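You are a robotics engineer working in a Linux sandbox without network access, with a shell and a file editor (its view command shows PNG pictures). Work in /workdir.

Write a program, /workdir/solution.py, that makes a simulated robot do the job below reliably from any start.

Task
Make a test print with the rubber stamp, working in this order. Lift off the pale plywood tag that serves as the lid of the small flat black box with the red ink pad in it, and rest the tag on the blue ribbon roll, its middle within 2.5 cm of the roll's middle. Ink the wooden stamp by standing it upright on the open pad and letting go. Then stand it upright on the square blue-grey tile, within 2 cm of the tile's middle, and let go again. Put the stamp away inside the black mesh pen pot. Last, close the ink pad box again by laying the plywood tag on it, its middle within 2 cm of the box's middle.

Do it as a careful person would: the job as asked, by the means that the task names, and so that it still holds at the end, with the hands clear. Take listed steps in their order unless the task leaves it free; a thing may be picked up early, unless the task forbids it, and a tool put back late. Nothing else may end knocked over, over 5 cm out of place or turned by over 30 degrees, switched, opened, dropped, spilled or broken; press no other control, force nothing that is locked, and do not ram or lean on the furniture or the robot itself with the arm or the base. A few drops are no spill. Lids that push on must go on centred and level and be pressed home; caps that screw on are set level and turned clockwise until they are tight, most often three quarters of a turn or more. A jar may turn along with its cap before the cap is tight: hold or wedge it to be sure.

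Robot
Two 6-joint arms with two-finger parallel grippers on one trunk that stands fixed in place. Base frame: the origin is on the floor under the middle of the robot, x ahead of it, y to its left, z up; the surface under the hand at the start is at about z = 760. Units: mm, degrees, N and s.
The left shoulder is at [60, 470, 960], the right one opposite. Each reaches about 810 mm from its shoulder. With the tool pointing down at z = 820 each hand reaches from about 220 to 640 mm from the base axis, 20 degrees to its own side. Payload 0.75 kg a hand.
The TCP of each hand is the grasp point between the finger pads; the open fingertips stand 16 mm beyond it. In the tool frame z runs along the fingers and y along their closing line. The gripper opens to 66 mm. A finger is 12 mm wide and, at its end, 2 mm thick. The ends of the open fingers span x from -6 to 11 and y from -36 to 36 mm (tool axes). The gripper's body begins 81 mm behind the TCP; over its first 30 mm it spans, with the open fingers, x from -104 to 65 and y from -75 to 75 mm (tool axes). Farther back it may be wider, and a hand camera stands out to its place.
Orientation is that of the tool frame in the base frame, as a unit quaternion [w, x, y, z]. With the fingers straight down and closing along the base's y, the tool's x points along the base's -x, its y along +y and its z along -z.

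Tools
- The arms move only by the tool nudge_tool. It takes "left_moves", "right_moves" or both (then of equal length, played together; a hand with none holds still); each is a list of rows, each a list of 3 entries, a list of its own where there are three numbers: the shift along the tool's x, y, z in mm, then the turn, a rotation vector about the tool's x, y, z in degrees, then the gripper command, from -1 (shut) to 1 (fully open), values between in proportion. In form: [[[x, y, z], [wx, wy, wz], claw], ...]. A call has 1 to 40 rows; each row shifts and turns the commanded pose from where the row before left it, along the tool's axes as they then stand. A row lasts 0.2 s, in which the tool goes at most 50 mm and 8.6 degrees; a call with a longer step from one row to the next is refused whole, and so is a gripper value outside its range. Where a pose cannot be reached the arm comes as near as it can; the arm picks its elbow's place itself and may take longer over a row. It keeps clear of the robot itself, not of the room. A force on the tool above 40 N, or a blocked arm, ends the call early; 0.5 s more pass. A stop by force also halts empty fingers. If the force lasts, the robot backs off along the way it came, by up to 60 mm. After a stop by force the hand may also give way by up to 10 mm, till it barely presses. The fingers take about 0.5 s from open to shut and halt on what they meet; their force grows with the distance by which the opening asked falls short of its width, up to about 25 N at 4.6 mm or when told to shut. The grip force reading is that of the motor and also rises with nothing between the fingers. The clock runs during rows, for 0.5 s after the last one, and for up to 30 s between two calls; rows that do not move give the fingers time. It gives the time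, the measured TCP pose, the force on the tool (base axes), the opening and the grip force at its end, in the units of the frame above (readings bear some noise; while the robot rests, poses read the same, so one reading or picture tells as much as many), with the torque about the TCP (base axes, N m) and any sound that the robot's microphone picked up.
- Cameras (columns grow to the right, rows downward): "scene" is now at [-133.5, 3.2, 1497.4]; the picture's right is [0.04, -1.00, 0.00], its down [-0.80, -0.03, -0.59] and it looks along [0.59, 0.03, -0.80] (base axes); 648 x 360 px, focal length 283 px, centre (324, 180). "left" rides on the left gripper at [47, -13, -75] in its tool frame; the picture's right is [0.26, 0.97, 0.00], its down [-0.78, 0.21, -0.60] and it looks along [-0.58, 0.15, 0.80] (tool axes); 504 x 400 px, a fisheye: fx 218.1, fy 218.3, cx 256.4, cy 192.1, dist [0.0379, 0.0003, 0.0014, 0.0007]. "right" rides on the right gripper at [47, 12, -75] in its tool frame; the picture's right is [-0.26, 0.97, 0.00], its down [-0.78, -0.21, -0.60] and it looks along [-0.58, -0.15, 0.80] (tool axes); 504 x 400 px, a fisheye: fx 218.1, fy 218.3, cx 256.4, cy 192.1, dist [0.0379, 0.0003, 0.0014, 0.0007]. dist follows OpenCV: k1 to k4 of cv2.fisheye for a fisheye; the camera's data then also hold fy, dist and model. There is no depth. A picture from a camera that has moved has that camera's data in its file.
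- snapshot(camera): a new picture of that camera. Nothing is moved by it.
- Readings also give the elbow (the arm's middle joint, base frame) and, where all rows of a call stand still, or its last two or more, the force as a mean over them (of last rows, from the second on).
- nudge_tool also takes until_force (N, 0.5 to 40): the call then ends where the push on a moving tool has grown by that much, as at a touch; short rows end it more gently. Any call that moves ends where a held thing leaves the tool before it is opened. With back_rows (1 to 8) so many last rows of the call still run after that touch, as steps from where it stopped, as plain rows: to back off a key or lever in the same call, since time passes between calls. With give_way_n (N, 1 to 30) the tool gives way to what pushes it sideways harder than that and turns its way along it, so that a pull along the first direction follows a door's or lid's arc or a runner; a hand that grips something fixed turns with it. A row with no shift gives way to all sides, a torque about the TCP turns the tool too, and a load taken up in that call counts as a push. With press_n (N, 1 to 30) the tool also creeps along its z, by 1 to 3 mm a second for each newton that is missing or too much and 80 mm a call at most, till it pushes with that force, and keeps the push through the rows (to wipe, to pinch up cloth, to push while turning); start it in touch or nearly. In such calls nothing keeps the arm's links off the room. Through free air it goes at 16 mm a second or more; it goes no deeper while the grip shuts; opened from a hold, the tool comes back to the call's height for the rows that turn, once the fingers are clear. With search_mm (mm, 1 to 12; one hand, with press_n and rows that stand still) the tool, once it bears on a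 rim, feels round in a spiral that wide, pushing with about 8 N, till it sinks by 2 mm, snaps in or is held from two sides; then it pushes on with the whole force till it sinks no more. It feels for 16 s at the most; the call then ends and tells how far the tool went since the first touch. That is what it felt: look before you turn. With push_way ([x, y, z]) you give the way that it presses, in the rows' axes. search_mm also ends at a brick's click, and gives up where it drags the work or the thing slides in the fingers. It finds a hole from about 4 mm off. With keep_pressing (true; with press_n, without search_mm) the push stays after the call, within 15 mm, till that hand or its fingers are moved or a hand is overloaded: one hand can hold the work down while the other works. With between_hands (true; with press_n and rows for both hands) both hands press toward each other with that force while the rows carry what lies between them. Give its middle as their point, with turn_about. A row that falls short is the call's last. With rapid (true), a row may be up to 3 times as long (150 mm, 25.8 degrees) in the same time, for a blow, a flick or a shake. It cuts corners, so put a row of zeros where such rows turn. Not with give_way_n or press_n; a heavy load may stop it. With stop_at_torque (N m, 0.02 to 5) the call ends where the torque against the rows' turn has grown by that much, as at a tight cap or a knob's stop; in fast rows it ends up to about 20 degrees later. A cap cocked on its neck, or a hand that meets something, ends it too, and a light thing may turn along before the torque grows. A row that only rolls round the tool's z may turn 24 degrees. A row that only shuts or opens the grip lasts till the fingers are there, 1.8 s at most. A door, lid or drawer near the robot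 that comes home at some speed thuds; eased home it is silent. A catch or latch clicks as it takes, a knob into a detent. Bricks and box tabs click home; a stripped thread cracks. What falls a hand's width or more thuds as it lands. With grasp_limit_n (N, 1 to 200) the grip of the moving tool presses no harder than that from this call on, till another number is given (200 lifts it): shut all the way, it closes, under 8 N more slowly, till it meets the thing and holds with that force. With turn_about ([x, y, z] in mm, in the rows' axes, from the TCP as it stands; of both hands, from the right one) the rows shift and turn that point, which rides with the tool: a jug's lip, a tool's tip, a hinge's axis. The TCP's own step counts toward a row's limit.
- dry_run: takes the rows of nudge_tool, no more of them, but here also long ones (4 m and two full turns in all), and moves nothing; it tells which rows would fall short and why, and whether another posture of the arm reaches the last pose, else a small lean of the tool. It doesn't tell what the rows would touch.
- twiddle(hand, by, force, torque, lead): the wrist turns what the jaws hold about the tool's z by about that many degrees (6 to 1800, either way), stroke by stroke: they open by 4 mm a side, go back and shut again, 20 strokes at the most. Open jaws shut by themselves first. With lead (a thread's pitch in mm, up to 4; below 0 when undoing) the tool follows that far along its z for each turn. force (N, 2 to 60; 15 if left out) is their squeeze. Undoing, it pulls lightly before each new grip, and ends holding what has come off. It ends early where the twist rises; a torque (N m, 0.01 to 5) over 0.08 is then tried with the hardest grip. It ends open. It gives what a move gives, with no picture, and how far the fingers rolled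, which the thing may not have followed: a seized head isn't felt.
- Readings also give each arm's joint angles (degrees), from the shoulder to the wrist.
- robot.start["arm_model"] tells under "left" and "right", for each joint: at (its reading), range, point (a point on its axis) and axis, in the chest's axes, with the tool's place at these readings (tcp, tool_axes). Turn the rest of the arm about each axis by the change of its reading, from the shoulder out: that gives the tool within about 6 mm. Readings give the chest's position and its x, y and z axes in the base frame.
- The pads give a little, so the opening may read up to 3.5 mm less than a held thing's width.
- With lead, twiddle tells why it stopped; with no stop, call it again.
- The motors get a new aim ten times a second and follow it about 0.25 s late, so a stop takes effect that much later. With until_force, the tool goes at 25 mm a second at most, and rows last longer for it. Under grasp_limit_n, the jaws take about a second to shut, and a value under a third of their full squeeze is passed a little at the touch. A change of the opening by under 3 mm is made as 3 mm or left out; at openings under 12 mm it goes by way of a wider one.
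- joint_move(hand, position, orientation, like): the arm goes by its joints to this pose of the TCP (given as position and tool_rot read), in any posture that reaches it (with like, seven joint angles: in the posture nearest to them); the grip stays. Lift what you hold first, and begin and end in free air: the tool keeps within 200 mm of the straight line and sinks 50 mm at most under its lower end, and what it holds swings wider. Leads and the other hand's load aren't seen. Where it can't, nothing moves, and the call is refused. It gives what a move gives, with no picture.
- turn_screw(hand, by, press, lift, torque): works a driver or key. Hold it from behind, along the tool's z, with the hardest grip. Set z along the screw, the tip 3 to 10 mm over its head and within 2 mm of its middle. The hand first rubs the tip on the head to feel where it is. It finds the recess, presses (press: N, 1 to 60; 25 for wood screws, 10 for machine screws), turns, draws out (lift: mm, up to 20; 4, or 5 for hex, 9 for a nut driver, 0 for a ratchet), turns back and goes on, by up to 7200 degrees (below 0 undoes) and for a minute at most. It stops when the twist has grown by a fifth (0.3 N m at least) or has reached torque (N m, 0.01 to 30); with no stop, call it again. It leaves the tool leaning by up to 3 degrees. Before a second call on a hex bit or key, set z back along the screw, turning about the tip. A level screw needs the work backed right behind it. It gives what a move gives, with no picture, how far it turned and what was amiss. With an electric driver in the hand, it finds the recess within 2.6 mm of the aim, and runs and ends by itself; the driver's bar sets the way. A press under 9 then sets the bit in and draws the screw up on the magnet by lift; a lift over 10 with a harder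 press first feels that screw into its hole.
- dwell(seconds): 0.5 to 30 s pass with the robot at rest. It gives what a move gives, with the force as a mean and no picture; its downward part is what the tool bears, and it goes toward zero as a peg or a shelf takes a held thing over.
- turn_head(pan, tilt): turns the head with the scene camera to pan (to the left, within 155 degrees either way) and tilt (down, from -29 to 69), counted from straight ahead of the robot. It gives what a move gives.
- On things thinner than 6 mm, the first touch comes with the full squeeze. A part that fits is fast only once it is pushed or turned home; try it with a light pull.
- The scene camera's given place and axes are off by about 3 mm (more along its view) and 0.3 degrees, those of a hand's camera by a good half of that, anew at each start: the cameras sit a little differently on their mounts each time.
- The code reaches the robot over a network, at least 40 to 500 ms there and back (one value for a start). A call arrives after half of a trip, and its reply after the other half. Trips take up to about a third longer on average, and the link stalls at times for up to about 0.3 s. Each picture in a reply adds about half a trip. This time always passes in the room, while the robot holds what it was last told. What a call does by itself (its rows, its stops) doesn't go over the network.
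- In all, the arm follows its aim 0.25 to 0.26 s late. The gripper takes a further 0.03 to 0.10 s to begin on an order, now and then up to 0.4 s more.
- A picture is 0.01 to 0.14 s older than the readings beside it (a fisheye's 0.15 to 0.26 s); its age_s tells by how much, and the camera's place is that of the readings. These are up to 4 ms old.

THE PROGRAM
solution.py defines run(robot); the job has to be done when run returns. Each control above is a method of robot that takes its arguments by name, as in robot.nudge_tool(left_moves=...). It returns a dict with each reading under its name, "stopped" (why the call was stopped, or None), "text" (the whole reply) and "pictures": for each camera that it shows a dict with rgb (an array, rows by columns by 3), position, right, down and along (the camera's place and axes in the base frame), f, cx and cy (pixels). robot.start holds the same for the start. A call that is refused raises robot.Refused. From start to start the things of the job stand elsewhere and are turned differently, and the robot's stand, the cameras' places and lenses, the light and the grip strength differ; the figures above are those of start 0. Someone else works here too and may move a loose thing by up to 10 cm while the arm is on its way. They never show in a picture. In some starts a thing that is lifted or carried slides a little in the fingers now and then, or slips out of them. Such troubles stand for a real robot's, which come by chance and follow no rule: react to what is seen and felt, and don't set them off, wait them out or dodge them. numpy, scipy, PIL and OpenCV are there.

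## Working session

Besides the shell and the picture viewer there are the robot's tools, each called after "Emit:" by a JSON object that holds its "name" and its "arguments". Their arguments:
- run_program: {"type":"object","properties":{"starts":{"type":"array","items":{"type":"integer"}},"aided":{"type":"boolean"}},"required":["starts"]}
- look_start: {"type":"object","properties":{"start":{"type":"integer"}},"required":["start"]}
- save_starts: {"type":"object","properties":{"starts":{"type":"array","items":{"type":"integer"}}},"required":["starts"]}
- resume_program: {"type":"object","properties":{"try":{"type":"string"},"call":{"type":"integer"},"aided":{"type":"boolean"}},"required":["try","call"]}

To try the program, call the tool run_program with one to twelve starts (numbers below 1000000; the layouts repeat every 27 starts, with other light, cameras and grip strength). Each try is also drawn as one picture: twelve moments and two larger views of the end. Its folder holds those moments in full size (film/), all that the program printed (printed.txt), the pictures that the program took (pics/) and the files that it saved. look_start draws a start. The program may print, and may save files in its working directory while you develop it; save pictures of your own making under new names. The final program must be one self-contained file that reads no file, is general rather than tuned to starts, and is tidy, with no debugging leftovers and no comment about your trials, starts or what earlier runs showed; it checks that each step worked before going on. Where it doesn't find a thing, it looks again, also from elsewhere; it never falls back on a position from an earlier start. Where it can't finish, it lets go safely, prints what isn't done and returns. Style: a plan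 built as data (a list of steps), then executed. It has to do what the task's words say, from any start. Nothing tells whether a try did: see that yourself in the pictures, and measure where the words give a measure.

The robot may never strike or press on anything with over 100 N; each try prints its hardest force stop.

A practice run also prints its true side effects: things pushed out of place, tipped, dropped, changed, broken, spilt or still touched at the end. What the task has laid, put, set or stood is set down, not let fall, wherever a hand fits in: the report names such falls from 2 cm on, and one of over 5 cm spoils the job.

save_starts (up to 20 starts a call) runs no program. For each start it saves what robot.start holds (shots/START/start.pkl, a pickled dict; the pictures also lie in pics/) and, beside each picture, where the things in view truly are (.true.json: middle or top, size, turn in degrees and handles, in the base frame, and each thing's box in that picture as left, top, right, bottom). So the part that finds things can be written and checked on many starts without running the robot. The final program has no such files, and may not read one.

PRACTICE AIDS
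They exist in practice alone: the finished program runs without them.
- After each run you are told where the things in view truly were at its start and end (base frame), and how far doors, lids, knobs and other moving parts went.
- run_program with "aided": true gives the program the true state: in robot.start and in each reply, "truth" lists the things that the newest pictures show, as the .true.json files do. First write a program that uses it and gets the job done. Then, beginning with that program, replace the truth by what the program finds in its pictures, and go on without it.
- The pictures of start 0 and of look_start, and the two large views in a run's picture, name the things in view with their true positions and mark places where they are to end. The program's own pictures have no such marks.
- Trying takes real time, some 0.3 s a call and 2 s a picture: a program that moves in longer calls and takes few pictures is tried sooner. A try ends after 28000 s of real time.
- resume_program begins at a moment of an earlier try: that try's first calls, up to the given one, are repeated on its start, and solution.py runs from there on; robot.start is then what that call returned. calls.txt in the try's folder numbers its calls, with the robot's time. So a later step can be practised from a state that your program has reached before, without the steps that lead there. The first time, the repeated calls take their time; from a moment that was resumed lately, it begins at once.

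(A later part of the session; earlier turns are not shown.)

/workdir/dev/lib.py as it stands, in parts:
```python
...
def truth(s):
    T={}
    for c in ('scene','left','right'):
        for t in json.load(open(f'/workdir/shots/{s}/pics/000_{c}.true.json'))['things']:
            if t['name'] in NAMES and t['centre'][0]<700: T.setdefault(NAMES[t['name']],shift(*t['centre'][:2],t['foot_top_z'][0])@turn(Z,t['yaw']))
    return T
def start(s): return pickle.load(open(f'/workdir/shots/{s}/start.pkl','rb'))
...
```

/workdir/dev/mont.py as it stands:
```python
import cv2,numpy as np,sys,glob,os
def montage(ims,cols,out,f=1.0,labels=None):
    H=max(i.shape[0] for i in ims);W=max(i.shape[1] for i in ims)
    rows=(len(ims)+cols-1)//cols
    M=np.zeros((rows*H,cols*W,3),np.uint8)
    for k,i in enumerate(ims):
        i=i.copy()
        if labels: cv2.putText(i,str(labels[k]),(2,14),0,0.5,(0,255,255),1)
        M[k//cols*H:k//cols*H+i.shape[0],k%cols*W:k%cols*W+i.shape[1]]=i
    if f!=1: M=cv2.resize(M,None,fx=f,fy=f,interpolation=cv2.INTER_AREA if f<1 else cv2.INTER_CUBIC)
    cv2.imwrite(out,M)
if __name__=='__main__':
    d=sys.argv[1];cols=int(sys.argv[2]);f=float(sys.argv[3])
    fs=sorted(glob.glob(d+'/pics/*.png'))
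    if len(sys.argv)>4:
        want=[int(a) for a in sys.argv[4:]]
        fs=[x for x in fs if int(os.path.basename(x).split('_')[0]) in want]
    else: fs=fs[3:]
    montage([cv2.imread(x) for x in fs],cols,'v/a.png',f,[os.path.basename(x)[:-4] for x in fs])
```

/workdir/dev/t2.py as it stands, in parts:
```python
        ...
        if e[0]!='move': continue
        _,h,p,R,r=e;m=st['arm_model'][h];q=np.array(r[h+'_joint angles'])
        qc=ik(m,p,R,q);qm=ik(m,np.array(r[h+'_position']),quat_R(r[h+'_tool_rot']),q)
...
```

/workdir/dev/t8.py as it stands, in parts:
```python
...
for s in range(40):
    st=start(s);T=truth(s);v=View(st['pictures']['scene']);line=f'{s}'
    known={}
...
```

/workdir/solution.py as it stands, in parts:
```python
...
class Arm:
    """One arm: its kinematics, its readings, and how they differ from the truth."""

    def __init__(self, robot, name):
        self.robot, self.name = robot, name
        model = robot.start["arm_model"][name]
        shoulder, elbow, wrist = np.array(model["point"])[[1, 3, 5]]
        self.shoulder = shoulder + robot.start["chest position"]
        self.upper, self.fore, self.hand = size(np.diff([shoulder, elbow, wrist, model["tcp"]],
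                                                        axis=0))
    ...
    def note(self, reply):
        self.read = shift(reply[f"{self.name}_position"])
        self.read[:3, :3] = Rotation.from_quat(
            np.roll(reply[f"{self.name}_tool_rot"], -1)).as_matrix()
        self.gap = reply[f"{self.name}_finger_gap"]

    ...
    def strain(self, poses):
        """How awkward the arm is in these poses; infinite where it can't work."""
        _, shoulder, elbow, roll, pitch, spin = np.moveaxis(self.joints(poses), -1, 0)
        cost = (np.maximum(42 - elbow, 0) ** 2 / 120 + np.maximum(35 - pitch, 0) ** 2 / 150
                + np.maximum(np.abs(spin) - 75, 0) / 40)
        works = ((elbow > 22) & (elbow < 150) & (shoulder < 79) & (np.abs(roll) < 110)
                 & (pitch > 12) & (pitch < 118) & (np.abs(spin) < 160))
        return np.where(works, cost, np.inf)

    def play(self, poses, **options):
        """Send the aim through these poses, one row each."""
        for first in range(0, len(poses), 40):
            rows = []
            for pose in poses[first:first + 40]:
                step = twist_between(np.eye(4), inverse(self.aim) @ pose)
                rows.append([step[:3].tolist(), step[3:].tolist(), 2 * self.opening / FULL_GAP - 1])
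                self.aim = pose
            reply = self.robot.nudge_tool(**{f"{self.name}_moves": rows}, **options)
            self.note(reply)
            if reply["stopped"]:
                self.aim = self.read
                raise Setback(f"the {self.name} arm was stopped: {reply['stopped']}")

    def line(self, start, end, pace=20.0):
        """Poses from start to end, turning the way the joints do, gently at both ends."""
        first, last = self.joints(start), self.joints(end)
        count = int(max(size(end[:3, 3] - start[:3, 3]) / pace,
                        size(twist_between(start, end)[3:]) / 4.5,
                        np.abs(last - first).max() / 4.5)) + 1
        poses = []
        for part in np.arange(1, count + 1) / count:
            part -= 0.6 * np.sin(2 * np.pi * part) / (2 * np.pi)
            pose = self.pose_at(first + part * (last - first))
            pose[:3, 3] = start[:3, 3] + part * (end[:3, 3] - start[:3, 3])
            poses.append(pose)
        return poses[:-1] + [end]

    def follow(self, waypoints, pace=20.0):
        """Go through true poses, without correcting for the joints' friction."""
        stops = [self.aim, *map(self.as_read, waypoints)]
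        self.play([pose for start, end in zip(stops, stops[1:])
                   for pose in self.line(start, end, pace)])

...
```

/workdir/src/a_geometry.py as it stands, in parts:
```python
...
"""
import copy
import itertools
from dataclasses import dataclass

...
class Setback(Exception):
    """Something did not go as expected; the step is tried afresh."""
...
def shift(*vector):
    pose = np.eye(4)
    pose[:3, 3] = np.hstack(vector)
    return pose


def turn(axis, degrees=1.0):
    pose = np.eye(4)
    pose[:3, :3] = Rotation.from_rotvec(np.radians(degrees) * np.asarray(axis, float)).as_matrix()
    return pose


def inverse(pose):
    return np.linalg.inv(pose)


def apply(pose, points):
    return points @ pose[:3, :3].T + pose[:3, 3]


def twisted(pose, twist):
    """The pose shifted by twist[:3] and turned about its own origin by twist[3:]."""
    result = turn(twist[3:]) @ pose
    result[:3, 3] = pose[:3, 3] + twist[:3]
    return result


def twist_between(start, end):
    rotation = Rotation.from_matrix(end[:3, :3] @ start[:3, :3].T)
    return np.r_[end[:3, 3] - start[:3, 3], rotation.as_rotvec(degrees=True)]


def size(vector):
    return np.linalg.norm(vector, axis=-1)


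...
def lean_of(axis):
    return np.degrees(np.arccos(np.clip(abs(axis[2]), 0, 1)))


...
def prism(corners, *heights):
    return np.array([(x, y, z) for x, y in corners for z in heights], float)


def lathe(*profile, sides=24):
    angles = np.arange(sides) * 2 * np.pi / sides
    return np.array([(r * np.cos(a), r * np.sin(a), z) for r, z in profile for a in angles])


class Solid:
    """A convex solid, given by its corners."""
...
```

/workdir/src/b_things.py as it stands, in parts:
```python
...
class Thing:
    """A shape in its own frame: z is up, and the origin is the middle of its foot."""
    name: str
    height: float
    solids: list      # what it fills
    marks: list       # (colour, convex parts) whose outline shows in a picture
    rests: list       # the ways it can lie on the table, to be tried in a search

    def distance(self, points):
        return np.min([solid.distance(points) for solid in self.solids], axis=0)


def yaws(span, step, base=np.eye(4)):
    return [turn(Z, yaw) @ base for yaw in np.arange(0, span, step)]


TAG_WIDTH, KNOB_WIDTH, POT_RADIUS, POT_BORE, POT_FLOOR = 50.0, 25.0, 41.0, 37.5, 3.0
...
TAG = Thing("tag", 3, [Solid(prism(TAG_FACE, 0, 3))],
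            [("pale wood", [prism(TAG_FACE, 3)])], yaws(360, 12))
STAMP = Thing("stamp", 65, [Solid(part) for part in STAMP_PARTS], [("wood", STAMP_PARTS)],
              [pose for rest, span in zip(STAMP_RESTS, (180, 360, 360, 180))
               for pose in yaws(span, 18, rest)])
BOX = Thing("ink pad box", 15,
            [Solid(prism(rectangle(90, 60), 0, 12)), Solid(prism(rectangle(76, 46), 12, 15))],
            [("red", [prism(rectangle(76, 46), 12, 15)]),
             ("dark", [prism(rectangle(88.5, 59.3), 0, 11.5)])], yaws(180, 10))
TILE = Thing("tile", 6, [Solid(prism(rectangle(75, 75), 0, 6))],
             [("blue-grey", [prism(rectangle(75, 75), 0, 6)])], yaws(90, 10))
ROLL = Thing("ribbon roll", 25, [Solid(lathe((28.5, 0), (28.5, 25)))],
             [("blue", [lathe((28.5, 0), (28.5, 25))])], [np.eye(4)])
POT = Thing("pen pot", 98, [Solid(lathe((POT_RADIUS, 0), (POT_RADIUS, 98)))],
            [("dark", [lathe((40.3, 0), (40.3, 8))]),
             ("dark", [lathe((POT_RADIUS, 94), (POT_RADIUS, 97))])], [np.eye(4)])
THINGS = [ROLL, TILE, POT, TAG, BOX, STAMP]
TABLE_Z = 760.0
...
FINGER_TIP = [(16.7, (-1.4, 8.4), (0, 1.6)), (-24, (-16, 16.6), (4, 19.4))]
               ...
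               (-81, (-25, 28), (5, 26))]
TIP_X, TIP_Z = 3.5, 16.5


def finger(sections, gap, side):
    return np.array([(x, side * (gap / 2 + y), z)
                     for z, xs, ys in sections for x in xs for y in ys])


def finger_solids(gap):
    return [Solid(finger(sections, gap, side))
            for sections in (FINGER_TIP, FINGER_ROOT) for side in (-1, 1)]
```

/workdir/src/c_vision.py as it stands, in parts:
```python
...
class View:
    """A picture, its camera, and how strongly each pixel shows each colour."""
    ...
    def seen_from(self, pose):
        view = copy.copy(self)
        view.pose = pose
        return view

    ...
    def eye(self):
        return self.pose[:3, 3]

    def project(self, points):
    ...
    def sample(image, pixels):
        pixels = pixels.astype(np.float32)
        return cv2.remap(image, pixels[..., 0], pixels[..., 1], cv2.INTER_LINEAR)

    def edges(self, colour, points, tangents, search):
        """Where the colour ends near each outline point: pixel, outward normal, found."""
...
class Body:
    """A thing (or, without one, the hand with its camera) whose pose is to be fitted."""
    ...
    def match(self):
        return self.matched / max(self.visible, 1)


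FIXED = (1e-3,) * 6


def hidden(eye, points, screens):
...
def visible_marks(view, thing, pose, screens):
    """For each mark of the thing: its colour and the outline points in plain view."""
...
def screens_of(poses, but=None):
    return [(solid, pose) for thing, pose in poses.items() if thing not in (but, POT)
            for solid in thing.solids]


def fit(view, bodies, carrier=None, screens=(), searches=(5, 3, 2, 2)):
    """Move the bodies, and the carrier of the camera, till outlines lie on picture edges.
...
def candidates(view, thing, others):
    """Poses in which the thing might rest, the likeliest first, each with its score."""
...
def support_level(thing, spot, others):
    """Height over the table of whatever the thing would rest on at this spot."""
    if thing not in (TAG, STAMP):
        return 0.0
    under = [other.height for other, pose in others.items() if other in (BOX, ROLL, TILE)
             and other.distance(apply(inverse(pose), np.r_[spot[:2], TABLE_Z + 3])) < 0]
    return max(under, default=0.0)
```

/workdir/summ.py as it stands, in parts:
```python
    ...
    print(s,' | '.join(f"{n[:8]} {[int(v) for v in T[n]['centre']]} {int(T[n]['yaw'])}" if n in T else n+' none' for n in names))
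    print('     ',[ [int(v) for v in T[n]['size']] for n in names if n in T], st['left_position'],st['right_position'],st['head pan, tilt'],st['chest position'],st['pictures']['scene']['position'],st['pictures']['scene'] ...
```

View /workdir/v/a.png

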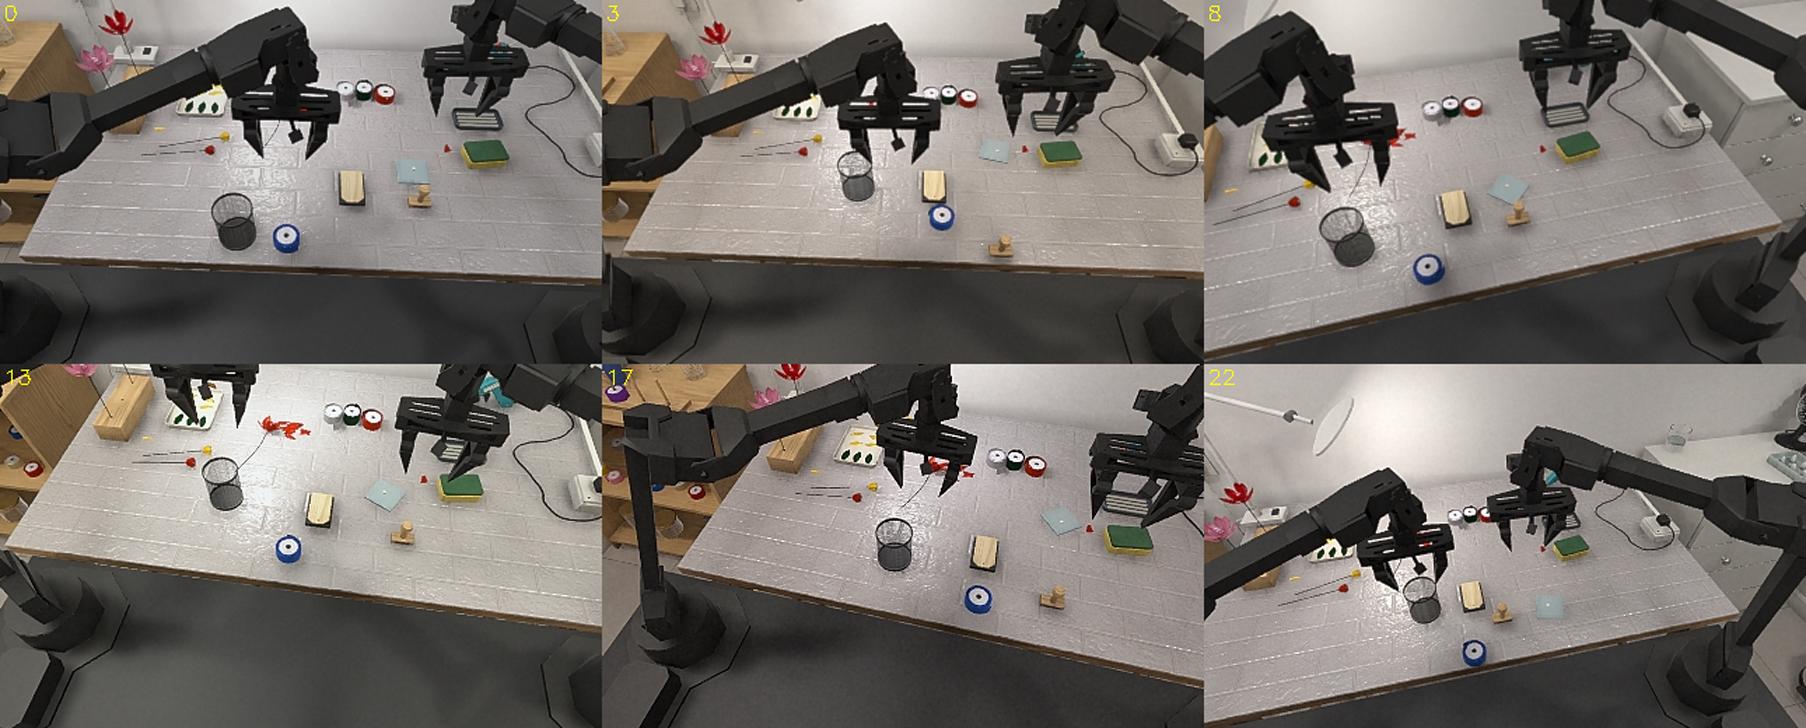

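```bash
cd /workdir && cat > src/d_arm.py <<'E'
# ---------------------------------------------------------------------- arms

DOWN = np.diag([-1.0, 1.0, -1.0, 1.0])    # fingers down, hand camera on the near side
FULL_GAP = 66.0
BEARING_LEAD = 9.0    # a tool that stays this far above its aim bears on something


class Arm:
    """One arm: its kinematics, its readings, and how they differ from the truth."""

    def __init__(self, robot, name, side):
        self.robot, self.name = robot, name
        model = robot.start["arm_model"][name]
        shoulder, elbow, wrist = np.array(model["point"])[[1, 3, 5]]
        self.shoulder = shoulder + robot.start["chest position"]
        self.upper, self.fore, self.hand = size(np.diff([shoulder, elbow, wrist, model["tcp"]],
                                                        axis=0))
        self.note(robot.start)
        self.aim, self.opening = self.read, FULL_GAP
        self.parking = shift(300, 400 * side, 1000) @ DOWN
        self.camera = View(robot.start["pictures"][name])
        self.mount = inverse(self.read) @ self.camera.pose
        self.error = np.zeros(6)    # twist from the read pose to the true one
        self.sighted = False        # whether that twist has been measured yet
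        self.load = None            # the thing in the fingers
        self.grasp = None           # the tool's pose in the frame of the load

    def note(self, reply):
        self.read = shift(reply[f"{self.name}_position"])
        self.read[:3, :3] = Rotation.from_quat(
            np.roll(reply[f"{self.name}_tool_rot"], -1)).as_matrix()
        self.gap = reply[f"{self.name}_finger_gap"]

    @property
    def pose(self):
        return twisted(self.read, self.error)

    def as_read(self, pose):
        return twisted(pose, -self.error)

    def joints(self, poses):
        """Waist, shoulder, elbow and wrist angles that come nearest to these poses."""
        offset = poses[..., :3, 3] - self.hand * poses[..., :3, 2] - self.shoulder
        waist = np.arctan2(offset[..., 1], offset[..., 0])
        cosine = ((size(offset) ** 2 - self.upper ** 2 - self.fore ** 2)
                  / (2 * self.upper * self.fore))
        elbow = np.arccos(np.clip(cosine, -1, 0.985))
        shoulder = (np.arctan2(size(offset[..., :2]), offset[..., 2])
                    - np.arctan2(self.fore * np.sin(elbow), self.upper + self.fore * np.cos(elbow)))
        forearm = Rotation.from_euler("ZY", np.stack([waist, shoulder + elbow], -1)).as_matrix()
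        hand = np.swapaxes(forearm, -1, -2) @ poses[..., :3, :3]
        wrist = [np.arctan2(hand[..., 1, 2], hand[..., 0, 2]),
                 np.arccos(np.clip(hand[..., 2, 2], -1, 1)),
                 np.arctan2(hand[..., 2, 1], -hand[..., 2, 0])]
        return np.degrees(np.stack([waist, shoulder, elbow, *wrist], -1))

    def pose_at(self, joints):
        waist, shoulder, elbow, roll, pitch, spin = joints
        return (shift(self.shoulder) @ turn(Z, waist) @ turn(Y, shoulder) @ shift(self.upper * Z)
                @ turn(Y, elbow) @ shift(self.fore * Z) @ turn(Z, roll) @ turn(Y, pitch)
                @ turn(Z, spin) @ shift(self.hand * Z))

    def strain(self, poses):
        """How awkward the arm is in these poses; infinite where it can't work."""
        _, shoulder, elbow, roll, pitch, spin = np.moveaxis(self.joints(poses), -1, 0)
        cost = (np.maximum(45 - elbow, 0) ** 2 / 120 + np.maximum(35 - pitch, 0) ** 2 / 150
                + np.maximum(np.abs(spin) - 60, 0) / 50)
        works = ((elbow > 20) & (elbow < 150) & (shoulder < 79) & (np.abs(roll) < 110)
                 & (pitch > 12) & (pitch < 118) & (np.abs(spin) < 160))
        return np.where(works, cost, np.inf)

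    def line(self, start, end, pace=20.0):
        """Poses from start to end, turning the way the joints do, gently at both ends."""
        first, last = self.joints(start), self.joints(end)
        count = int(max(size(end[:3, 3] - start[:3, 3]) / pace,
                        size(twist_between(start, end)[3:]) / 4,
                        np.abs(last - first).max() / 4.5)) + 1
        poses = []
        for part in np.arange(1, count + 1) / count:
            part -= 0.6 * np.sin(2 * np.pi * part) / (2 * np.pi)
            pose = self.pose_at(first + part * (last - first))
            pose[:3, 3] = start[:3, 3] + part * (end[:3, 3] - start[:3, 3])
            poses.append(self.pose_at(self.joints(pose)))
        return poses

    def play(self, poses, opening=None):
        """Send the aim through these poses, one row each, while the jaws go to the opening."""
        openings = np.full(len(poses), self.opening if opening is None else opening)
        if opening is not None:
            openings[:4] = np.linspace(self.gap, opening, 5)[1:]
        for first in range(0, len(poses), 40):
            rows, aim = [], self.aim
            for pose, self.opening in zip(poses[first:first + 40], openings[first:]):
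                step, aim = twist_between(np.eye(4), inverse(aim) @ pose), pose
                claw = float(np.clip(2 * self.opening / FULL_GAP - 1, -1, 1))
                rows.append([step[:3].tolist(), step[3:].tolist(), claw])
            reply = self.robot.nudge_tool(**{f"{self.name}_moves": rows})
            self.note(reply)
            self.aim = self.read if reply["stopped"] else aim
            if reply["stopped"]:
                raise Setback(f"the {self.name} arm was stopped: {reply['stopped']}")

    def follow(self, waypoints, pace=20.0):
        """Go through true poses, without correcting for the joints' friction."""
        stops = [self.aim, *map(self.as_read, waypoints)]
        poses = [pose for start, end in zip(stops, stops[1:])
                 for pose in self.line(start, end, pace)]
        self.play(poses + poses[-1:])

    def steer(self, target, step):
        """Shift the aim by the step, and turn it like the true pose given."""
        aim = self.as_read(target)
        lead = self.aim[:3, 3] + step - self.read[:3, 3]
        reach = np.abs(step) + (8, 8, 14)
        aim[:3, 3] = self.read[:3, 3] + np.clip(lead, -reach, reach)
        self.play(self.line(self.aim, aim, pace=8.0) + [self.pose_at(self.joints(aim))])

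    def settle(self, target, within=1.2):
        """Bring the tool to a nearby true pose, by adding to the aim what is still missing."""
        for _ in range(5):
            miss = twist_between(self.pose, target)
            if size(miss * (1, 1, 0.15, 0.5, 0.5, 0.5)) < within:
                return
            self.steer(target, miss[:3])

    def lower(self, target):
        """Come down to a true pose, or till the tool bears on something. Gives the height left."""
        for _ in range(14):
            miss = target[:3, 3] - self.pose[:3, 3]
            height, slack = -miss[2], BEARING_LEAD - (self.read - self.aim)[2, 3]
            if height < 0.9 or slack < 0:
                break
            drop = height - 8 if height > 12 else min(max(height, 1.5), 4, slack + 1)
            self.steer(target, np.r_[miss[:2] * (0.8 if height > 6 else 0.3), -drop])
        return (self.pose - target)[2, 3]

    def grip(self, opening):
        """Work the jaws, having eased any downward push."""
        aim = shift(0, 0, max((self.read - self.aim)[2, 3] - 1, 0)) @ self.aim
        self.play([aim] * 6, opening)
E
python - <<'E'
import re
p='/workdir/src/b_things.py';s=open(p).read()
s=s.replace('''    def distance(self, points):
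        return np.min([solid.distance(points) for solid in self.solids], axis=0)
''','''    least_match: float = 0.5    # share of its outline that has to be seen to believe it

    def distance(self, points):
        return np.min([solid.distance(points) for solid in self.solids], axis=0)

    @functools.cached_property
    def skin(self):
        """Points all over its upward faces and their edges."""
        if self is POT:
            return lathe(*itertools.product((POT_BORE, POT_RADIUS), (98, 80, 60, 40)), sides=48)
        points = []
        for solid in self.solids:
            for corners in solid.corners[ConvexHull(solid.corners).simplices]:
                count = int(size(corners - corners[[1, 2, 0]]).max() / 6) + 1
                points += [np.array([i, j, count - i - j]) @ corners / count
                           for i in range(count + 1) for j in range(count + 1 - i)]
        points = np.array(points)
        return points[np.unique((points / 3).round(), axis=0, return_index=True)[1]]
''').replace('''    rests: list       # the ways it can lie on the table, to be tried in a search

''','''    rests: list       # the ways it can lie on the table, to be tried in a search
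''')
s=s.replace('''TIP_X, TIP_Z = 3.5, 16.5
''','''FINGER_END = [FINGER_TIP[0], (-12, (-11.7, 14.2), (2.8, 14.2))]
TIP_X, TIP_Z = 3.5, 16.5
HOUSING = [Solid(prism(itertools.product(xs, ys), *zs)) for xs, ys, zs in (
    ((-38, 38), (-76, 76), (-81, -150)),      # gripper body
    ((-104, 0), (-50, 50), (-81, -150)),      # bracket
    ((30, 70), (-38, 38), (-58, -110)))]      # camera
''')
open(p,'w').write(s)
p='/workdir/src/a_geometry.py';s=open(p).read()
s=s.replace('import copy\n','import copy\nimport functools\n')
open(p,'w').write(s)
E
cat > src/e_bench.py <<'E'
# ------------------------------------------------------- keeping track of things

RESTING = (3, 3, 0.1, 0.05, 0.05, 4)
HEAD_POSES = [(0, 52), (0, 62), (-25, 54), (25, 54)]


class Bench:
    """The table as the robot knows it, and the ways to get to know it."""

    def __init__(self, robot):
        self.robot = robot
        self.arms = [Arm(robot, "left", 1), Arm(robot, "right", -1)]
        self.poses = {}      # where each thing that is not held was last seen
        self.head = None
        self.scene = None    # the latest picture of the scene camera

    def picture(self, camera):
        return View(self.robot.snapshot(camera=camera)["pictures"][camera])

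    def others(self, *things):
        return {other: pose for other, pose in self.poses.items() if other not in things}

    def holder(self, thing):
        return next((arm for arm in self.arms if arm.load is thing), None)

    def calibrate(self, arm):
        """Find the camera's place on its hand, from the outline of the fingertips."""
        view = self.picture(arm.name).seen_from(arm.mount)
        tips = Thing("fingertips", 0, [],
                     [("dark", [finger(FINGER_END, arm.gap, side)]) for side in (-1, 1)], [])
        body = Body(tips, np.eye(4), (1.5, 1.5, 1.5, 0.01, 0.01, 0.01))
        fit(view, [body], searches=(10, 6, 4, 3, 2, 2))
        if body.match > 0.4:
            arm.mount = inverse(body.pose) @ arm.mount

    def screens(self, arm):
        """What the hand carries through its camera's view, in the tool frame."""
        screens = [(solid, np.eye(4)) for solid in finger_solids(arm.gap)]
        if arm.load:
            screens += [(solid, inverse(arm.grasp)) for solid in arm.load.solids]
        return screens

    def check_load(self, arm, view):
        """Measure how the load sits in the fingers."""
        body = Body(arm.load, inverse(arm.grasp), (3, 1, 3, 2, 5, 3))
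        fit(view.seen_from(arm.mount), [body], searches=(14, 9, 6, 4, 3, 2, 2),
            screens=self.screens(arm)[:-len(arm.load.solids)])
        if body.match > 0.4:
            arm.grasp = inverse(body.pose)

    def look(self, arm, focus):
        """Correct the poses of the hand and of the things near it by a hand picture."""
        view = self.picture(arm.name)
        if arm.load:
            self.check_load(arm, view)
        view = view.seen_from(arm.pose @ arm.mount)
        near = {thing: pose for thing, pose in self.poses.items()
                if thing is focus or size(pose[:3, 3] - view.eye) < 330}
        doubt = (4, 4, 4, 0.7, 0.7, 0.7) if arm.sighted else (10, 10, 8, 2, 2, 2)
        best = None
        for offset in [(0, 0), *itertools.product((-18, 18), repeat=2)]:
            hand = Body(None, shift(*offset, 0) @ arm.pose, doubt)
            bodies = {thing: Body(thing, pose, RESTING) for thing, pose in near.items()}
            fit(view.seen_from(hand.pose @ arm.mount), list(bodies.values()), hand,
                self.screens(arm), (16, 11, 8, 5, 3, 2, 2))
            total = sum(body.matched for body in bodies.values())
            if best is None or total > best[0]:
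                best = total, hand, bodies
            if arm.sighted and bodies[focus].found:
                break
        _, hand, bodies = best
        if not bodies[focus].found:
            raise Setback(f"the {focus.name} is not where it was")
        arm.error, arm.sighted = twist_between(arm.read, hand.pose), True
        self.poses.update({thing: body.pose for thing, body in bodies.items() if body.found})

    def find(self, view, thing, screens=()):
        """The pose of the thing in this picture, if it shows anywhere."""
        others = self.others(thing)
        guesses = [pose for score, pose in candidates(view, thing, others)[:4] if score > 0.3]
        if thing is BOX and TAG in others:
            guesses.append(shift(0, 0, TABLE_Z - others[TAG][2, 3]) @ others[TAG])
        known = [self.poses[thing]] if thing in self.poses else []
        best, best_match = None, 0
        for pose in known + guesses:
            body = Body(thing, pose, (10, 10, 0.01, 0.01, 0.01, 2 if known else 10))
            fit(view, [body], screens=[*screens, *screens_of(others)], searches=(4, 2, 2, 1.5))
            if body.found and body.match > best_match:
                best, best_match = body.pose, body.match + 0.15
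        return best

    def views(self):
        """Pictures of the table: the usual one first, then from elsewhere."""
        for head in HEAD_POSES:
            if head != self.head:
                self.robot.turn_head(pan=head[0], tilt=head[1])
                self.head = head
            self.scene = self.picture("scene")
            yield self.scene, ()

    def survey(self, needed):
        """Locate everything on the table, looking on till the needed things are found."""
        missing = [thing for thing in THINGS if not self.holder(thing)]
        for view, screens in self.views():
            for thing in list(missing):
                pose = self.find(view, thing, screens)
                if pose is not None:
                    self.poses[thing] = pose
                    missing.remove(thing)
            lost = [thing.name for thing in needed if thing in missing]
            if not lost:
                return
        raise Setback(f"can't find the {' and the '.join(lost)}")

    def clearance(self, tool, gap, but=(), load=None):
        """The room between the hand (and a load, as thing and pose) and the things about it."""
        solids = [(solid, tool) for solid in finger_solids(round(gap)) + HOUSING]
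        if load:
            solids += [(solid, load[1]) for solid in load[0].solids]
        points = [apply(pose, thing.skin) for thing, pose in self.others(*but).items()
                  if size((pose - tool)[:2, 3]) < 230]
        if not points:
            return np.inf
        points = np.vstack(points)
        return min(solid.distance(apply(inverse(pose), points)).min() for solid, pose in solids)
E
python - <<'E'
p='/workdir/src/c_vision.py';s=open(p).read()
s=s.replace('''        return self.matched / max(self.visible, 1)
''','''        return self.matched / max(self.visible, 1)

    @property
    def found(self):
        return self.matched >= 8 and self.match >= self.thing.least_match
''')
s=s.replace('''    """Height over the table of whatever the thing would rest on at this spot."""
''','''    """Height over the table of whatever the thing would rest on at this spot."""
    if thing is TAG and BOX not in others:
        return BOX.height
''')
open(p,'w').write(s)
p='/workdir/src/b_things.py';s=open(p).read()
s=s.replace('def finger_solids(gap):','@functools.lru_cache(maxsize=None)\ndef finger_solids(gap):')
open(p,'w').write(s)
E
```

```text
(no output)
```

```bash
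cd /workdir && cat > src/f_planning.py <<'E'
# ------------------------------------------------------------ choosing a move

def pinch(spot, yaw, pitch, depth):
    """The tool pose that closes on a spot lying so deep behind the fingertips."""
    return shift(spot) @ turn(Z, yaw) @ DOWN @ turn(Y, pitch) @ shift(-TIP_X, 0, depth - TIP_Z)


@dataclass
class Handling:
    """How a thing is taken."""
    width: float      # of the part that is gripped
    opening: float    # of the jaws on the way to it
    grasps: list      # (tool pose in the thing's frame, cost)


# The tag is taken off its middle, where the fingertips pass beside the roll.
HANDLING = {
    TAG: Handling(TAG_WIDTH, 58, [
        (pinch((along, 0, tips + 5 * abs(np.sin(np.radians(pitch)))), yaw, pitch, 0),
         cost + (pitch / 20) ** 2)
        for along in (-23, 23) for yaw in (0, 180) for pitch in range(-32, 33, 8)
        for tips, cost in ((-1.5, 0), (0.6, 4))]),
    STAMP: Handling(KNOB_WIDTH, 50, [
        (pinch((0, 0, 51), yaw, pitch, 10), (pitch / 25) ** 2)
        for yaw in range(0, 360, 15) for pitch in range(-50, 51, 10)]),
}
POT_DROP = 13.0    # the fingers don't fit deeper into the pot


def berths(thing, onto):
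    """The poses, in the frame of its support, in which the thing may be put, with their cost."""
    if onto is POT:
        return [(shift(0, 0, POT_FLOOR + POT_DROP) @ pose, 0) for pose in yaws(360, 30)]
    top = shift(0, 0, onto.height if onto else 0)
    if onto is not BOX:
        return [(top @ pose, 0) for pose in yaws(360, 15)]
    if thing is TAG:
        return [(top, 0), (top @ turn(Z, 180), 3)]
    return [(top @ pose, 5 * pose[1, 0] ** 2) for pose in yaws(360, 15)]


@dataclass
class Move:
    """One hand takes a thing and puts it down."""
    arm: Arm
    thing: Thing
    grasp: np.ndarray    # the tool's pose in the thing's frame
    onto: Thing          # None for the bare table
    berth: np.ndarray    # the thing's pose in the frame of that support, or in the base frame
    cost: float


def lowest(solids, pose):
    return min(apply(pose, solid.corners)[:, 2].min() for solid in solids) - TABLE_Z


def effort(arm, tools, rise):
    return (arm.strain(tools) + arm.strain(shift(0, 0, rise) @ tools)) / 2


def fits(bench, thing, pose, grasp):
    """Whether the open hand has room at the thing, and clears what the thing rests on."""
    tool, gap = pose @ grasp, HANDLING[thing].opening
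    under = [other for other, at in bench.others(thing).items()
             if other.distance(apply(inverse(at), np.r_[pose[:2, 3], TABLE_Z + 3])) < 0]
    return (lowest(finger_solids(gap), tool) > 0.3 and lowest(HOUSING, tool) > 12
            and bench.clearance(tool, gap, but=(thing, *under), load=(thing, pose)) > 3)


def best_move(bench, thing, source, onto, places):
    """The easiest move from the source pose (None if the thing is held) to one of the places."""
    frame = bench.poses[onto] if onto else np.eye(4)
    goals = frame @ np.array([pose for pose, _ in places])
    moves = []
    for arm in bench.arms if source is not None else [bench.holder(thing)]:
        grasps = HANDLING[thing].grasps if source is not None else [(arm.grasp, 0)]
        tools = np.array([grasp for grasp, _ in grasps])
        starts = source @ tools if source is not None else arm.pose[None]
        costs = np.array([cost for _, cost in grasps], float)
        if source is not None:
            costs += effort(arm, starts, 50)
        if onto is POT:
            costs += np.where(np.abs(tools[:, 2, 2]) < np.cos(np.radians(14)), np.inf, 0)
        usable = np.flatnonzero(np.isfinite(costs))
        if not len(usable):
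            continue
        ends = (goals[:, None] @ tools[usable]).reshape(-1, 4, 4)
        spin = arm.joints(ends)[:, 5].reshape(len(goals), -1) - arm.joints(starts[usable])[:, 5]
        total = (effort(arm, ends, 105 if onto is POT else 50).reshape(spin.shape) + costs[usable]
                 + np.abs(spin) / 200 + np.array([[cost] for _, cost in places]))
        cramped = set()
        for place, column in zip(*np.unravel_index(np.argsort(total, None)[:600], total.shape)):
            if not np.isfinite(total[place, column]) or column in cramped:
                continue
            grasp = tools[usable[column]]
            if source is not None and not fits(bench, thing, source, grasp):
                cramped.add(column)
            elif fits(bench, thing, goals[place], grasp):
                moves.append(Move(arm, thing, grasp, onto, places[place][0], total[place, column]))
                break
    return min(moves, key=lambda move: move.cost, default=None)


def free_spots(bench, thing):
    """Bare places on the table, those that are nearest to both shoulders first."""
    spots = [np.array([x, y, TABLE_Z]) for x in range(280, 500, 25) for y in range(-250, 251, 25)]
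    around = lathe((10, 0), (25, 0), (45, 0), sides=12)
    colours = np.max([image for name, image in bench.scene.colours.items()
                      if name in ("wood", "blue", "red", "dark")], axis=0)
    spots = [spot for spot in spots
             if all(size(apply(pose, other.skin)[:, :2] - spot[:2]).min() > 50
                    for other, pose in bench.others(thing).items())
             and View.sample(colours, bench.scene.project(spot + around)[None]).mean() < 0.1]
    return sorted(spots, key=lambda spot: max(size(spot - arm.shoulder) for arm in bench.arms))


def plan_move(bench, thing, onto):
    """The next move toward the goal: straight there, or to the table for a fresh grasp."""
    source = None if bench.holder(thing) else bench.poses[thing]
    direct = best_move(bench, thing, source, onto, berths(thing, onto))
    if direct:
        return direct
    relays = []
    for spot in free_spots(bench, thing):
        first = best_move(bench, thing, source, None,
                          [(shift(spot) @ pose, 0) for pose in yaws(360, 30)])
        second = first and best_move(bench, thing, first.berth, onto, berths(thing, onto))
        if second:
            relays.append((first.cost + second.cost, first))
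        if len(relays) == 8:
            break
    if not relays:
        raise Setback(f"no hand can take the {thing.name} to the {onto.name}")
    return min(relays, key=lambda relay: relay[0])[1]
E
cat > src/g_moves.py <<'E'
# -------------------------------------------------------------- making a move

def raised(pose, height):
    return shift(0, 0, height) @ pose


def is_roomy(bench, arm, tool):
    """Whether the hand and its load pass well over the things and over any low clutter."""
    load = arm.load and (arm.load, tool @ inverse(arm.grasp))
    height = lowest(finger_solids(round(arm.gap)) + HOUSING, tool)
    if load:
        height = min(height, lowest(arm.load.solids, load[1]))
    return height > 45 and bench.clearance(tool, arm.gap, load=load) > 22


def travel(bench, arm, end):
    """Go up as far as the way calls for, across, and down to the pose."""
    for height in np.arange(min(arm.pose[2, 3], end[2, 3]), 1080, 12):
        via = [raised(pose, max(height - pose[2, 3], 0)) for pose in (arm.pose, end)]
        if all(is_roomy(bench, arm, tool) for tool in [via[0], *arm.line(*via)]):
            break
    arm.follow([*via, end])


def park(bench):
    for arm in bench.arms:
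        if size((arm.pose - arm.parking)[:3, 3]) > 50:
            travel(bench, arm, arm.parking)


def vantage(bench, arm, focus, hover):
    """A pose near the hovering one from which the load hides little of the focus."""
    def worth(offset):
        tool = shift(offset) @ hover
        screens = [(solid, tool @ pose) for solid, pose in bench.screens(arm)]
        marks = visible_marks(arm.camera.seen_from(tool @ arm.mount), focus, bench.poses[focus],
                              screens + screens_of(bench.poses, but=focus))
        seen = sum(len(points) for _, points, _ in marks)
        return (min(seen, 80) - 0.2 * size(offset) - 3 * arm.strain(tool)
                - 100 * (not is_roomy(bench, arm, raised(tool, 10))))

    return shift(max(lathe((0, 0), (35, 0), (70, 0), sides=8)[7:], key=worth)) @ hover


def pick(bench, move):
    arm, thing, handling = move.arm, move.thing, HANDLING[move.thing]

    def target():
        return bench.poses[thing] @ move.grasp

    arm.grip(handling.opening)
    travel(bench, arm, raised(target(), 28) @ shift(0, 0, -50))
    bench.look(arm, thing)
    for _ in range(3):
        arm.settle(raised(target(), 28), within=3)
        bench.look(arm, thing)
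        arm.settle(raised(target(), 18))
        arm.lower(target())
        bench.look(arm, thing)
        miss = (arm.pose - target())[:3, 3]
        if size(miss[:2]) < 4 and -2.5 < miss[2] < 2.2:
            break
        arm.follow([raised(arm.pose, 45)])
    else:
        raise Setback(f"the fingers don't get to the {thing.name}")
    arm.grip(0)
    if not -6 < arm.gap - handling.width < 2.5:
        arm.grip(handling.opening)
        raise Setback(f"the fingers missed the {thing.name}")
    arm.load, arm.grasp = thing, move.grasp
    del bench.poses[thing]
    arm.follow([raised(arm.pose, 40)], pace=10)


def place(bench, move):
    arm, thing, onto = move.arm, move.thing, move.onto
    entry = POT.height - POT_FLOOR - POT_DROP if onto is POT else 0

    def target():
        return (bench.poses[onto] if onto else np.eye(4)) @ move.berth @ arm.grasp

    hover = raised(target(), entry + 45)
    travel(bench, arm, vantage(bench, arm, onto, hover) if onto else hover)
    bench.look(arm, onto)
    arm.settle(raised(target(), entry + 28), within=3)
    if thing is STAMP:
        bench.look(arm, onto)
    arm.settle(raised(target(), entry + 18))
    if onto is POT:
        arm.lower(raised(target(), 40))
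        bench.look(arm, onto)
        arm.settle(raised(target(), 30))
        if arm.lower(target()) > 10:
            raise Setback("the stamp doesn't go down into the pot")
    else:
        arm.lower(raised(target(), 2))
        if not 1 < arm.lower(raised(target(), -8)) < 16:
            raise Setback(f"the {thing.name} doesn't come to bear where it should")
    arm.grip(HANDLING[thing].width + (6 if onto is POT else 12))
    bench.poses[thing] = arm.pose @ inverse(arm.grasp)
    bench.poses[thing][2, 3] = TABLE_Z + (0 if onto is None else onto.height * (onto is not POT))
    arm.load = None
    arm.follow([raised(arm.pose, 65)], pace=10)
    bench.look(arm, POT if onto is POT else thing)


# -------------------------------------------------------------------- the job

@dataclass
class Step:
    text: str
    thing: Thing
    onto: Thing
    within: float    # how far from the middle of its support the thing may be seen

    def holds(self, bench):
        if bench.holder(self.thing):
            return False
        pose = inverse(bench.poses[self.onto]) @ bench.poses[self.thing]
        return size(pose[:2, 3]) < self.within and (self.onto is POT or lean_of(pose[:3, 2]) < 10)


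PLAN = [
    Step("lift the tag off the box and rest it on the ribbon roll", TAG, ROLL, 17),
    Step("ink the stamp by standing it on the pad", STAMP, BOX, 14),
    Step("stand the stamp on the tile", STAMP, TILE, 14),
    Step("put the stamp into the pen pot", STAMP, POT, 30),
    Step("close the box with the tag", TAG, BOX, 13),
]
ROUNDS = 8


def carry_out(bench, step):
    """Move the thing till the step is seen to hold. Tells whether it does."""
    for round_ in range(ROUNDS + 1):
        try:
            park(bench)
            bench.survey([step.onto] if step.onto is POT and step.holds(bench)
                         else [step.thing, step.onto])
            if step.holds(bench):
                return True
            if round_ < ROUNDS:
                move = plan_move(bench, step.thing, step.onto)
                if not move.arm.load:
                    pick(bench, move)
                place(bench, move)
        except Setback as setback:
            print(f"Setback: {setback}")
            for arm in bench.arms:
                if arm.load and arm.gap < 10:
                    arm.load = None
    return False


def run(robot):
    bench = Bench(robot)
    for arm in bench.arms:
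        arm.follow([arm.parking])
        bench.calibrate(arm)
    for index, step in enumerate(PLAN):
        if not carry_out(bench, step):
            print("Not done:", "; ".join(left.text for left in PLAN[index:]))
            return
        print("Done:", step.text)
E
python - <<'E'
p='/workdir/src/e_bench.py';s=open(p).read()
s=s.replace('''            if arm.sighted and bodies[focus].found:
                break
        _, hand, bodies = best
        if not bodies[focus].found:
''','''            if arm.sighted and (focus is None or bodies[focus].found):
                break
        _, hand, bodies = best
        if focus and not bodies[focus].found:
''').replace("finger_solids(arm.gap)]","finger_solids(round(arm.gap))]")
open(p,'w').write(s)
E
cat > dev/t11.py <<'E'
exec(open('dev/lib.py').read())
class R:
    def __init__(s,st): s.start=st
def desc(m,b,src):
    g=(b.poses[m.onto] if m.onto else np.eye(4))@m.berth
    j0=m.arm.joints(src@m.grasp);j1=m.arm.joints(g@m.grasp)
    return f"{m.arm.name[0]}{'' if m.onto else '*'} c{m.cost:.1f} p{lean_of(m.grasp[:3,2]):.0f} e{j0[2]:.0f}/{j1[2]:.0f} s{j0[5]:.0f}/{j1[5]:.0f}",g
for s in range(27):
    st=start(s);b=Bench(R(st));b.poses=truth(s);b.scene=View(st['pictures']['scene']);out=[];t0=time.time()
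    for step in PLAN:
        for k in range(3):
            try: m=plan_move(b,step.thing,step.onto)
            except Setback as e: out.append(str(e));break
            d,g=desc(m,b,b.poses[step.thing]);out.append(d);b.poses[step.thing]=g
            if m.onto: break
    print(s,f'{time.time()-t0:.1f}s',' | '.join(out))
E
python dev/t11.py
```

```text
0 0.3s r c0.0 p0 e65/50 s47/43 | r c0.4 p0 e95/58 s48/-30 | r c0.0 p0 e58/71 s-45/-48 | r* c0.0 p0 e71/75 s-3/-13 | l c0.2 p10 e53/102 s43/43 | r c0.0 p0 e50/65 s43/47
1 0.3s r c0.0 p0 e50/56 s50/57 | r c0.7 p10 e108/52 s-45/54 | r c0.2 p10 e52/102 s54/55 | r* c0.1 p0 e96/75 s43/32 | l c0.2 p10 e50/69 s59/54 | r c0.0 p0 e56/50 s57/50
2 0.4s r c0.0 p0 e51/79 s50/50 | r c0.7 p10 e82/54 s57/-47 | r c0.2 p10 e54/56 s-47/-46 | r* c0.2 p10 e56/50 s-46/-59 | l c0.0 p0 e75/72 s-47/-46 | r c0.0 p0 e79/51 s50/50
3 0.3s r c0.0 p0 e51/76 s50/52 | r c0.7 p10 e117/52 s-48/54 | r c0.2 p10 e54/53 s-47/-39 | r* c0.2 p10 e51/70 s-55/-47 | l c0.0 p0 e60/69 s55/55 | r c0.0 p0 e76/51 s52/50
4 0.4s l c0.5 p8 e40/105 s-58/-58 | r c1.7 p20 e111/50 s-82/48 | r c0.6 p20 e54/86 s-32/-30 | r* c0.0 p0 e66/59 s-48/-46 | l c0.2 p10 e52/62 s-52/-36 | l c0.5 p8 e105/40 s-58/-58
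5 0.3s r c0.0 p0 e65/59 s39/44 | r c0.4 p0 e107/70 s-57/26 | r c0.2 p10 e80/56 s13/13 | r* c0.2 p10 e56/46 s-5/-8 | l c0.0 p0 e82/71 s29/22 | r c0.0 p0 e59/65 s44/39
6 0.3s r c0.7 p8 e58/41 s56/16 | r c0.7 p10 e95/52 s-49/54 | r c0.2 p10 e54/71 s-47/-43 | r* c0.0 p0 e60/68 s9/19 | l c0.0 p0 e51/83 s-51/-55 | r c0.7 p8 e41/58 s16/56
7 0.4s l c0.0 p0 e51/79 s-50/-56 | l c0.6 p10 e45/53 s20/-54 | r c1.8 p20 e37/98 s-7/-53 | r* c0.0 p0 e83/54 s58/56 | l c0.2 p10 e47/112 s-49/-48 | l c0.0 p0 e79/51 s-56/-50
8 0.3s r c0.0 p0 e51/55 s50/50 | r c0.7 p10 e96/54 s54/-47 | r c0.2 p10 e57/79 s-13/-13 | r* c0.1 p0 e67/71 s5/15 | l c0.2 p10 e49/94 s-39/-30 | r c0.0 p0 e55/51 s50/50
9 0.3s l c0.0 p0 e51/93 s-50/-55 | l c1.2 p20 e49/61 s35/-64 | r c1.5 p30 e49/67 s40/36 | r* c0.7 p10 e40/64 s4/-11 | l c0.0 p0 e68/92 s-48/-53 | l c0.0 p0 e93/51 s-55/-50
10 0.3s r c0.0 p0 e65/51 s47/45 | r c0.4 p0 e84/58 s53/-30 | r c0.2 p10 e70/49 s18/18 | r* c0.2 p10 e49/60 s-16/-2 | l c0.1 p0 e45/56 s-58/-55 | r c0.0 p0 e51/65 s45/47
11 0.4s r c0.5 p8 e40/56 s58/56 | l c1.3 p20 e46/44 s33/-64 | r c0.7 p20 e50/106 s48/56 | r* c0.1 p0 e91/51 s-58/-45 | l c0.0 p0 e51/92 s45/54 | r c0.5 p8 e56/40 s56/58
12 0.3s r c0.0 p0 e65/82 s39/44 | r c0.4 p0 e106/70 s-57/26 | r c0.0 p0 e70/48 s-49/-43 | r* c0.1 p0 e48/60 s46/35 | l c0.1 p0 e60/83 s-35/-45 | r c0.0 p0 e82/65 s44/39
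13 0.3s l c0.0 p0 e51/90 s-50/-46 | r c2.8 p30 e99/44 s92/-53 | r c1.5 p30 e49/72 s40/48 | r* c0.2 p10 e49/79 s-23/-14 | l c0.0 p0 e51/89 s-51/-56 | l c0.0 p0 e90/51 s-46/-50
14 0.3s r c0.2 p8 e58/45 s56/45 | r c0.6 p10 e96/52 s-37/54 | r c0.2 p10 e54/79 s-47/-41 | r* c0.0 p0 e70/55 s-34/-27 | l c0.0 p0 e56/64 s-47/-48 | r c0.2 p8 e45/58 s45/56
15 0.3s l c0.0 p0 e51/86 s-50/-47 | r c2.9 p30 e99/44 s94/-53 | l c1.9 p30 e79/42 s-40/-6 | l* c1.9 p30 e42/81 s-6/-62 | l c0.0 p0 e51/94 s45/48 | l c0.0 p0 e86/51 s-47/-50
16 0.3s r c0.2 p8 e58/48 s56/44 | r c0.7 p10 e108/54 s59/-47 | r c0.2 p10 e56/94 s-30/-31 | r* c0.1 p0 e86/68 s-39/-26 | l c0.0 p0 e51/71 s-36/-43 | r c0.2 p8 e48/58 s44/56
17 0.3s r c0.0 p0 e51/78 s50/43 | r c0.7 p10 e107/54 s57/-47 | r c0.2 p10 e57/50 s4/4 | r* c0.2 p10 e49/48 s-30/-45 | l c0.0 p0 e71/83 s45/46 | r c0.0 p0 e78/51 s43/50
18 0.3s l c0.5 p8 e40/87 s-58/-58 | r c1.5 p20 e101/49 s73/-50 | r c0.6 p20 e49/84 s-50/-48 | r* c0.0 p0 e66/68 s-1/4 | l c0.0 p0 e51/102 s-51/-54 | l c0.5 p8 e87/40 s-58/-58
19 0.4s l c0.5 p8 e40/82 s-58/-54 | l c1.2 p20 e49/50 s55/-48 | r c0.8 p10 e39/106 s-9/-7 | r* c0.0 p0 e98/68 s-50/-41 | l c0.1 p0 e51/74 s24/36 | l c0.5 p8 e82/40 s-54/-58
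20 0.4s l c0.6 p8 e40/103 s-58/-52 | l c1.4 p20 e45/44 s34/-64 | r c0.7 p20 e49/106 s-50/-54 | r* c0.0 p0 e91/51 s60/60 | l c0.0 p0 e51/91 s45/54 | l c0.6 p8 e103/40 s-52/-58
21 0.3s l c0.0 p0 e51/81 s-50/-43 | r c2.8 p30 e97/44 s93/-53 | r c2.9 p40 e60/46 s58/22 | l* c3.2 p40 e44/75 s-37/-81 | l c0.2 p10 e46/113 s-20/-19 | l c0.0 p0 e81/51 s-43/-50
22 0.3s r c0.0 p0 e50/78 s50/48 | r c0.7 p10 e89/52 s-48/54 | r c0.2 p10 e57/112 s-13/-14 | r* c0.3 p10 e112/46 s6/-8 | l c0.0 p0 e82/55 s-46/-44 | r c0.0 p0 e78/50 s48/50
23 0.3s r c0.0 p0 e50/81 s50/44 | r c0.7 p10 e116/52 s-46/54 | r c0.2 p10 e54/85 s-47/-43 | r* c0.0 p0 e77/56 s-50/-42 | l c0.1 p0 e56/51 s57/57 | r c0.0 p0 e81/50 s44/50
24 0.3s r c0.6 p8 e40/81 s58/50 | r c1.3 p20 e106/50 s67/-50 | r c0.7 p20 e50/91 s-50/-55 | r* c0.3 p10 e85/46 s-5/9 | l c0.0 p0 e82/106 s44/53 | r c0.6 p8 e81/40 s50/58
25 0.3s l c0.0 p0 e51/87 s-50/-47 | l c0.6 p10 e49/52 s28/-54 | r c1.6 p20 e37/84 s-7/-17 | r* c0.1 p0 e62/60 s4/-10 | l c0.0 p0 e60/90 s-50/-59 | l c0.0 p0 e87/51 s-47/-50
26 0.7s l c0.0 p0 e50/82 s-50/-54 | l c0.6 p10 e50/52 s25/-54 | r c1.6 p20 e37/77 s-7/-8 | r* c1.8 p30 e84/45 s55/18 | l c0.0 p0 e99/78 s49/45 | l c0.0 p0 e82/50 s-54/-50
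```

```bash
cd /workdir && cat > dev/wrap.py <<'E'


# ---- development only
import pickle, traceback
np.set_printoptions(suppress=True, precision=1, linewidth=200)
_NAMES={'plywood gift tag':TAG,'ink pad':BOX,'rubber stamp':STAMP,'drip tile':TILE,'ribbon roll':ROLL,'pen pot':POT}
_LOG=[];_OUT=[];_N=[0]
def _p(*a): _OUT.append(f'[{len(_LOG)}] '+' '.join(str(x) for x in a))
class _Rec:
    def __init__(s,r): s._r=r;s.start=r.start;s.Refused=r.Refused
    def __getattr__(s,n):
        def f(**k):
            rep=getattr(s._r,n)(**k);c=dict(rep)
            c['pictures']={a:{**b,'rgb':cv2.imencode('.png',np.asarray(b['rgb'],np.uint8))[1]} for a,b in (rep.get('pictures') or {}).items()}
            _LOG.append((n,k,c))
            if rep.get('stopped'): _p('STOPPED',rep['stopped'])
            return rep
        return f
_fit=fit;_last=[None]
def fit(view,bodies,carrier=None,*a,**k):
    _fit(view,bodies,carrier,*a,**k);_last[0]=bodies
def _wrap(cls,name,after):
    f=getattr(cls,name)
    def g(self,*a,**k):
        try: r=f(self,*a,**k)
        except Setback as e: _p('FAIL',name,e);after(self,None,*a,**k);raise
        after(self,r,*a,**k);return r
    setattr(cls,name,g)
def _ms(): return ' '.join(f'{b.thing.name[:4]}:{b.matched}/{b.visible}' for b in _last[0])
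def _ps(P): return f'{P[:3,3]} y{np.degrees(np.arctan2(P[1,0],P[0,0])):.0f} l{lean_of(P[:3,2]):.0f}'
_wrap(Bench,'look',lambda s,r,arm,focus,*a,**k:_p(' look',arm.name,focus and focus.name,_ms(),'err',arm.error,_ps(s.poses[focus]) if focus in s.poses else ''))
_wrap(Bench,'check_load',lambda s,r,arm,v:_p(' load',_ms(),'gap',arm.gap,'grasp',arm.grasp[:3,3],'z',arm.grasp[:3,2]*57.3))
_wrap(Bench,'calibrate',lambda s,r,arm:_p('calib',_ms(),arm.mount[:3,3]))
_wrap(Bench,'survey',lambda s,r,n:_p('survey',' | '.join(f'{t.name[:4]} {_ps(P)}' for t,P in s.poses.items())))
_wrap(Arm,'settle',lambda s,r,t,**k:_p('  settle',twist_between(t,s.pose)))
_wrap(Arm,'lower',lambda s,r,t:_p('  lower',twist_between(t,s.pose),'lead',(s.read-s.aim)[:3,3]))
_wrap(Arm,'grip',lambda s,r,o:_p('  grip',o,s.gap,s.pose[:3,3]))
_plan=plan_move
def plan_move(b,t,o):
    m=_plan(b,t,o);_p('PLAN',m.arm.name,t.name,'->',m.onto and m.onto.name,f'cost {m.cost:.1f} grasp',m.grasp[:3,3],f'lean {lean_of(m.grasp[:3,2]):.0f}',_ps(m.berth));return m
_run=run
def run(robot):
    try: _run(_Rec(robot))
    except Exception: _p(traceback.format_exc());print(traceback.format_exc()[-600:])
    finally:
        pickle.dump((dict(robot.start),_LOG),open('log.pkl','wb'));open('dbg.txt','w').write('\n'.join(_OUT)+'\n')
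E
cat > mk.sh <<'E'
#!/bin/sh
cd /workdir
python - "$1" <<'P'
import glob,sys
s='\n\n\n'.join(open(f).read().strip('\n') for f in sorted(glob.glob('src/*.py')))+'\n'
if sys.argv[1]!='final': s+=open('dev/wrap.py').read()
open('solution.py','w').write(s)
compile(s,'solution.py','exec')
P
E
chmod +x mk.sh && ./mk.sh dev
```

```text
(no output)
```

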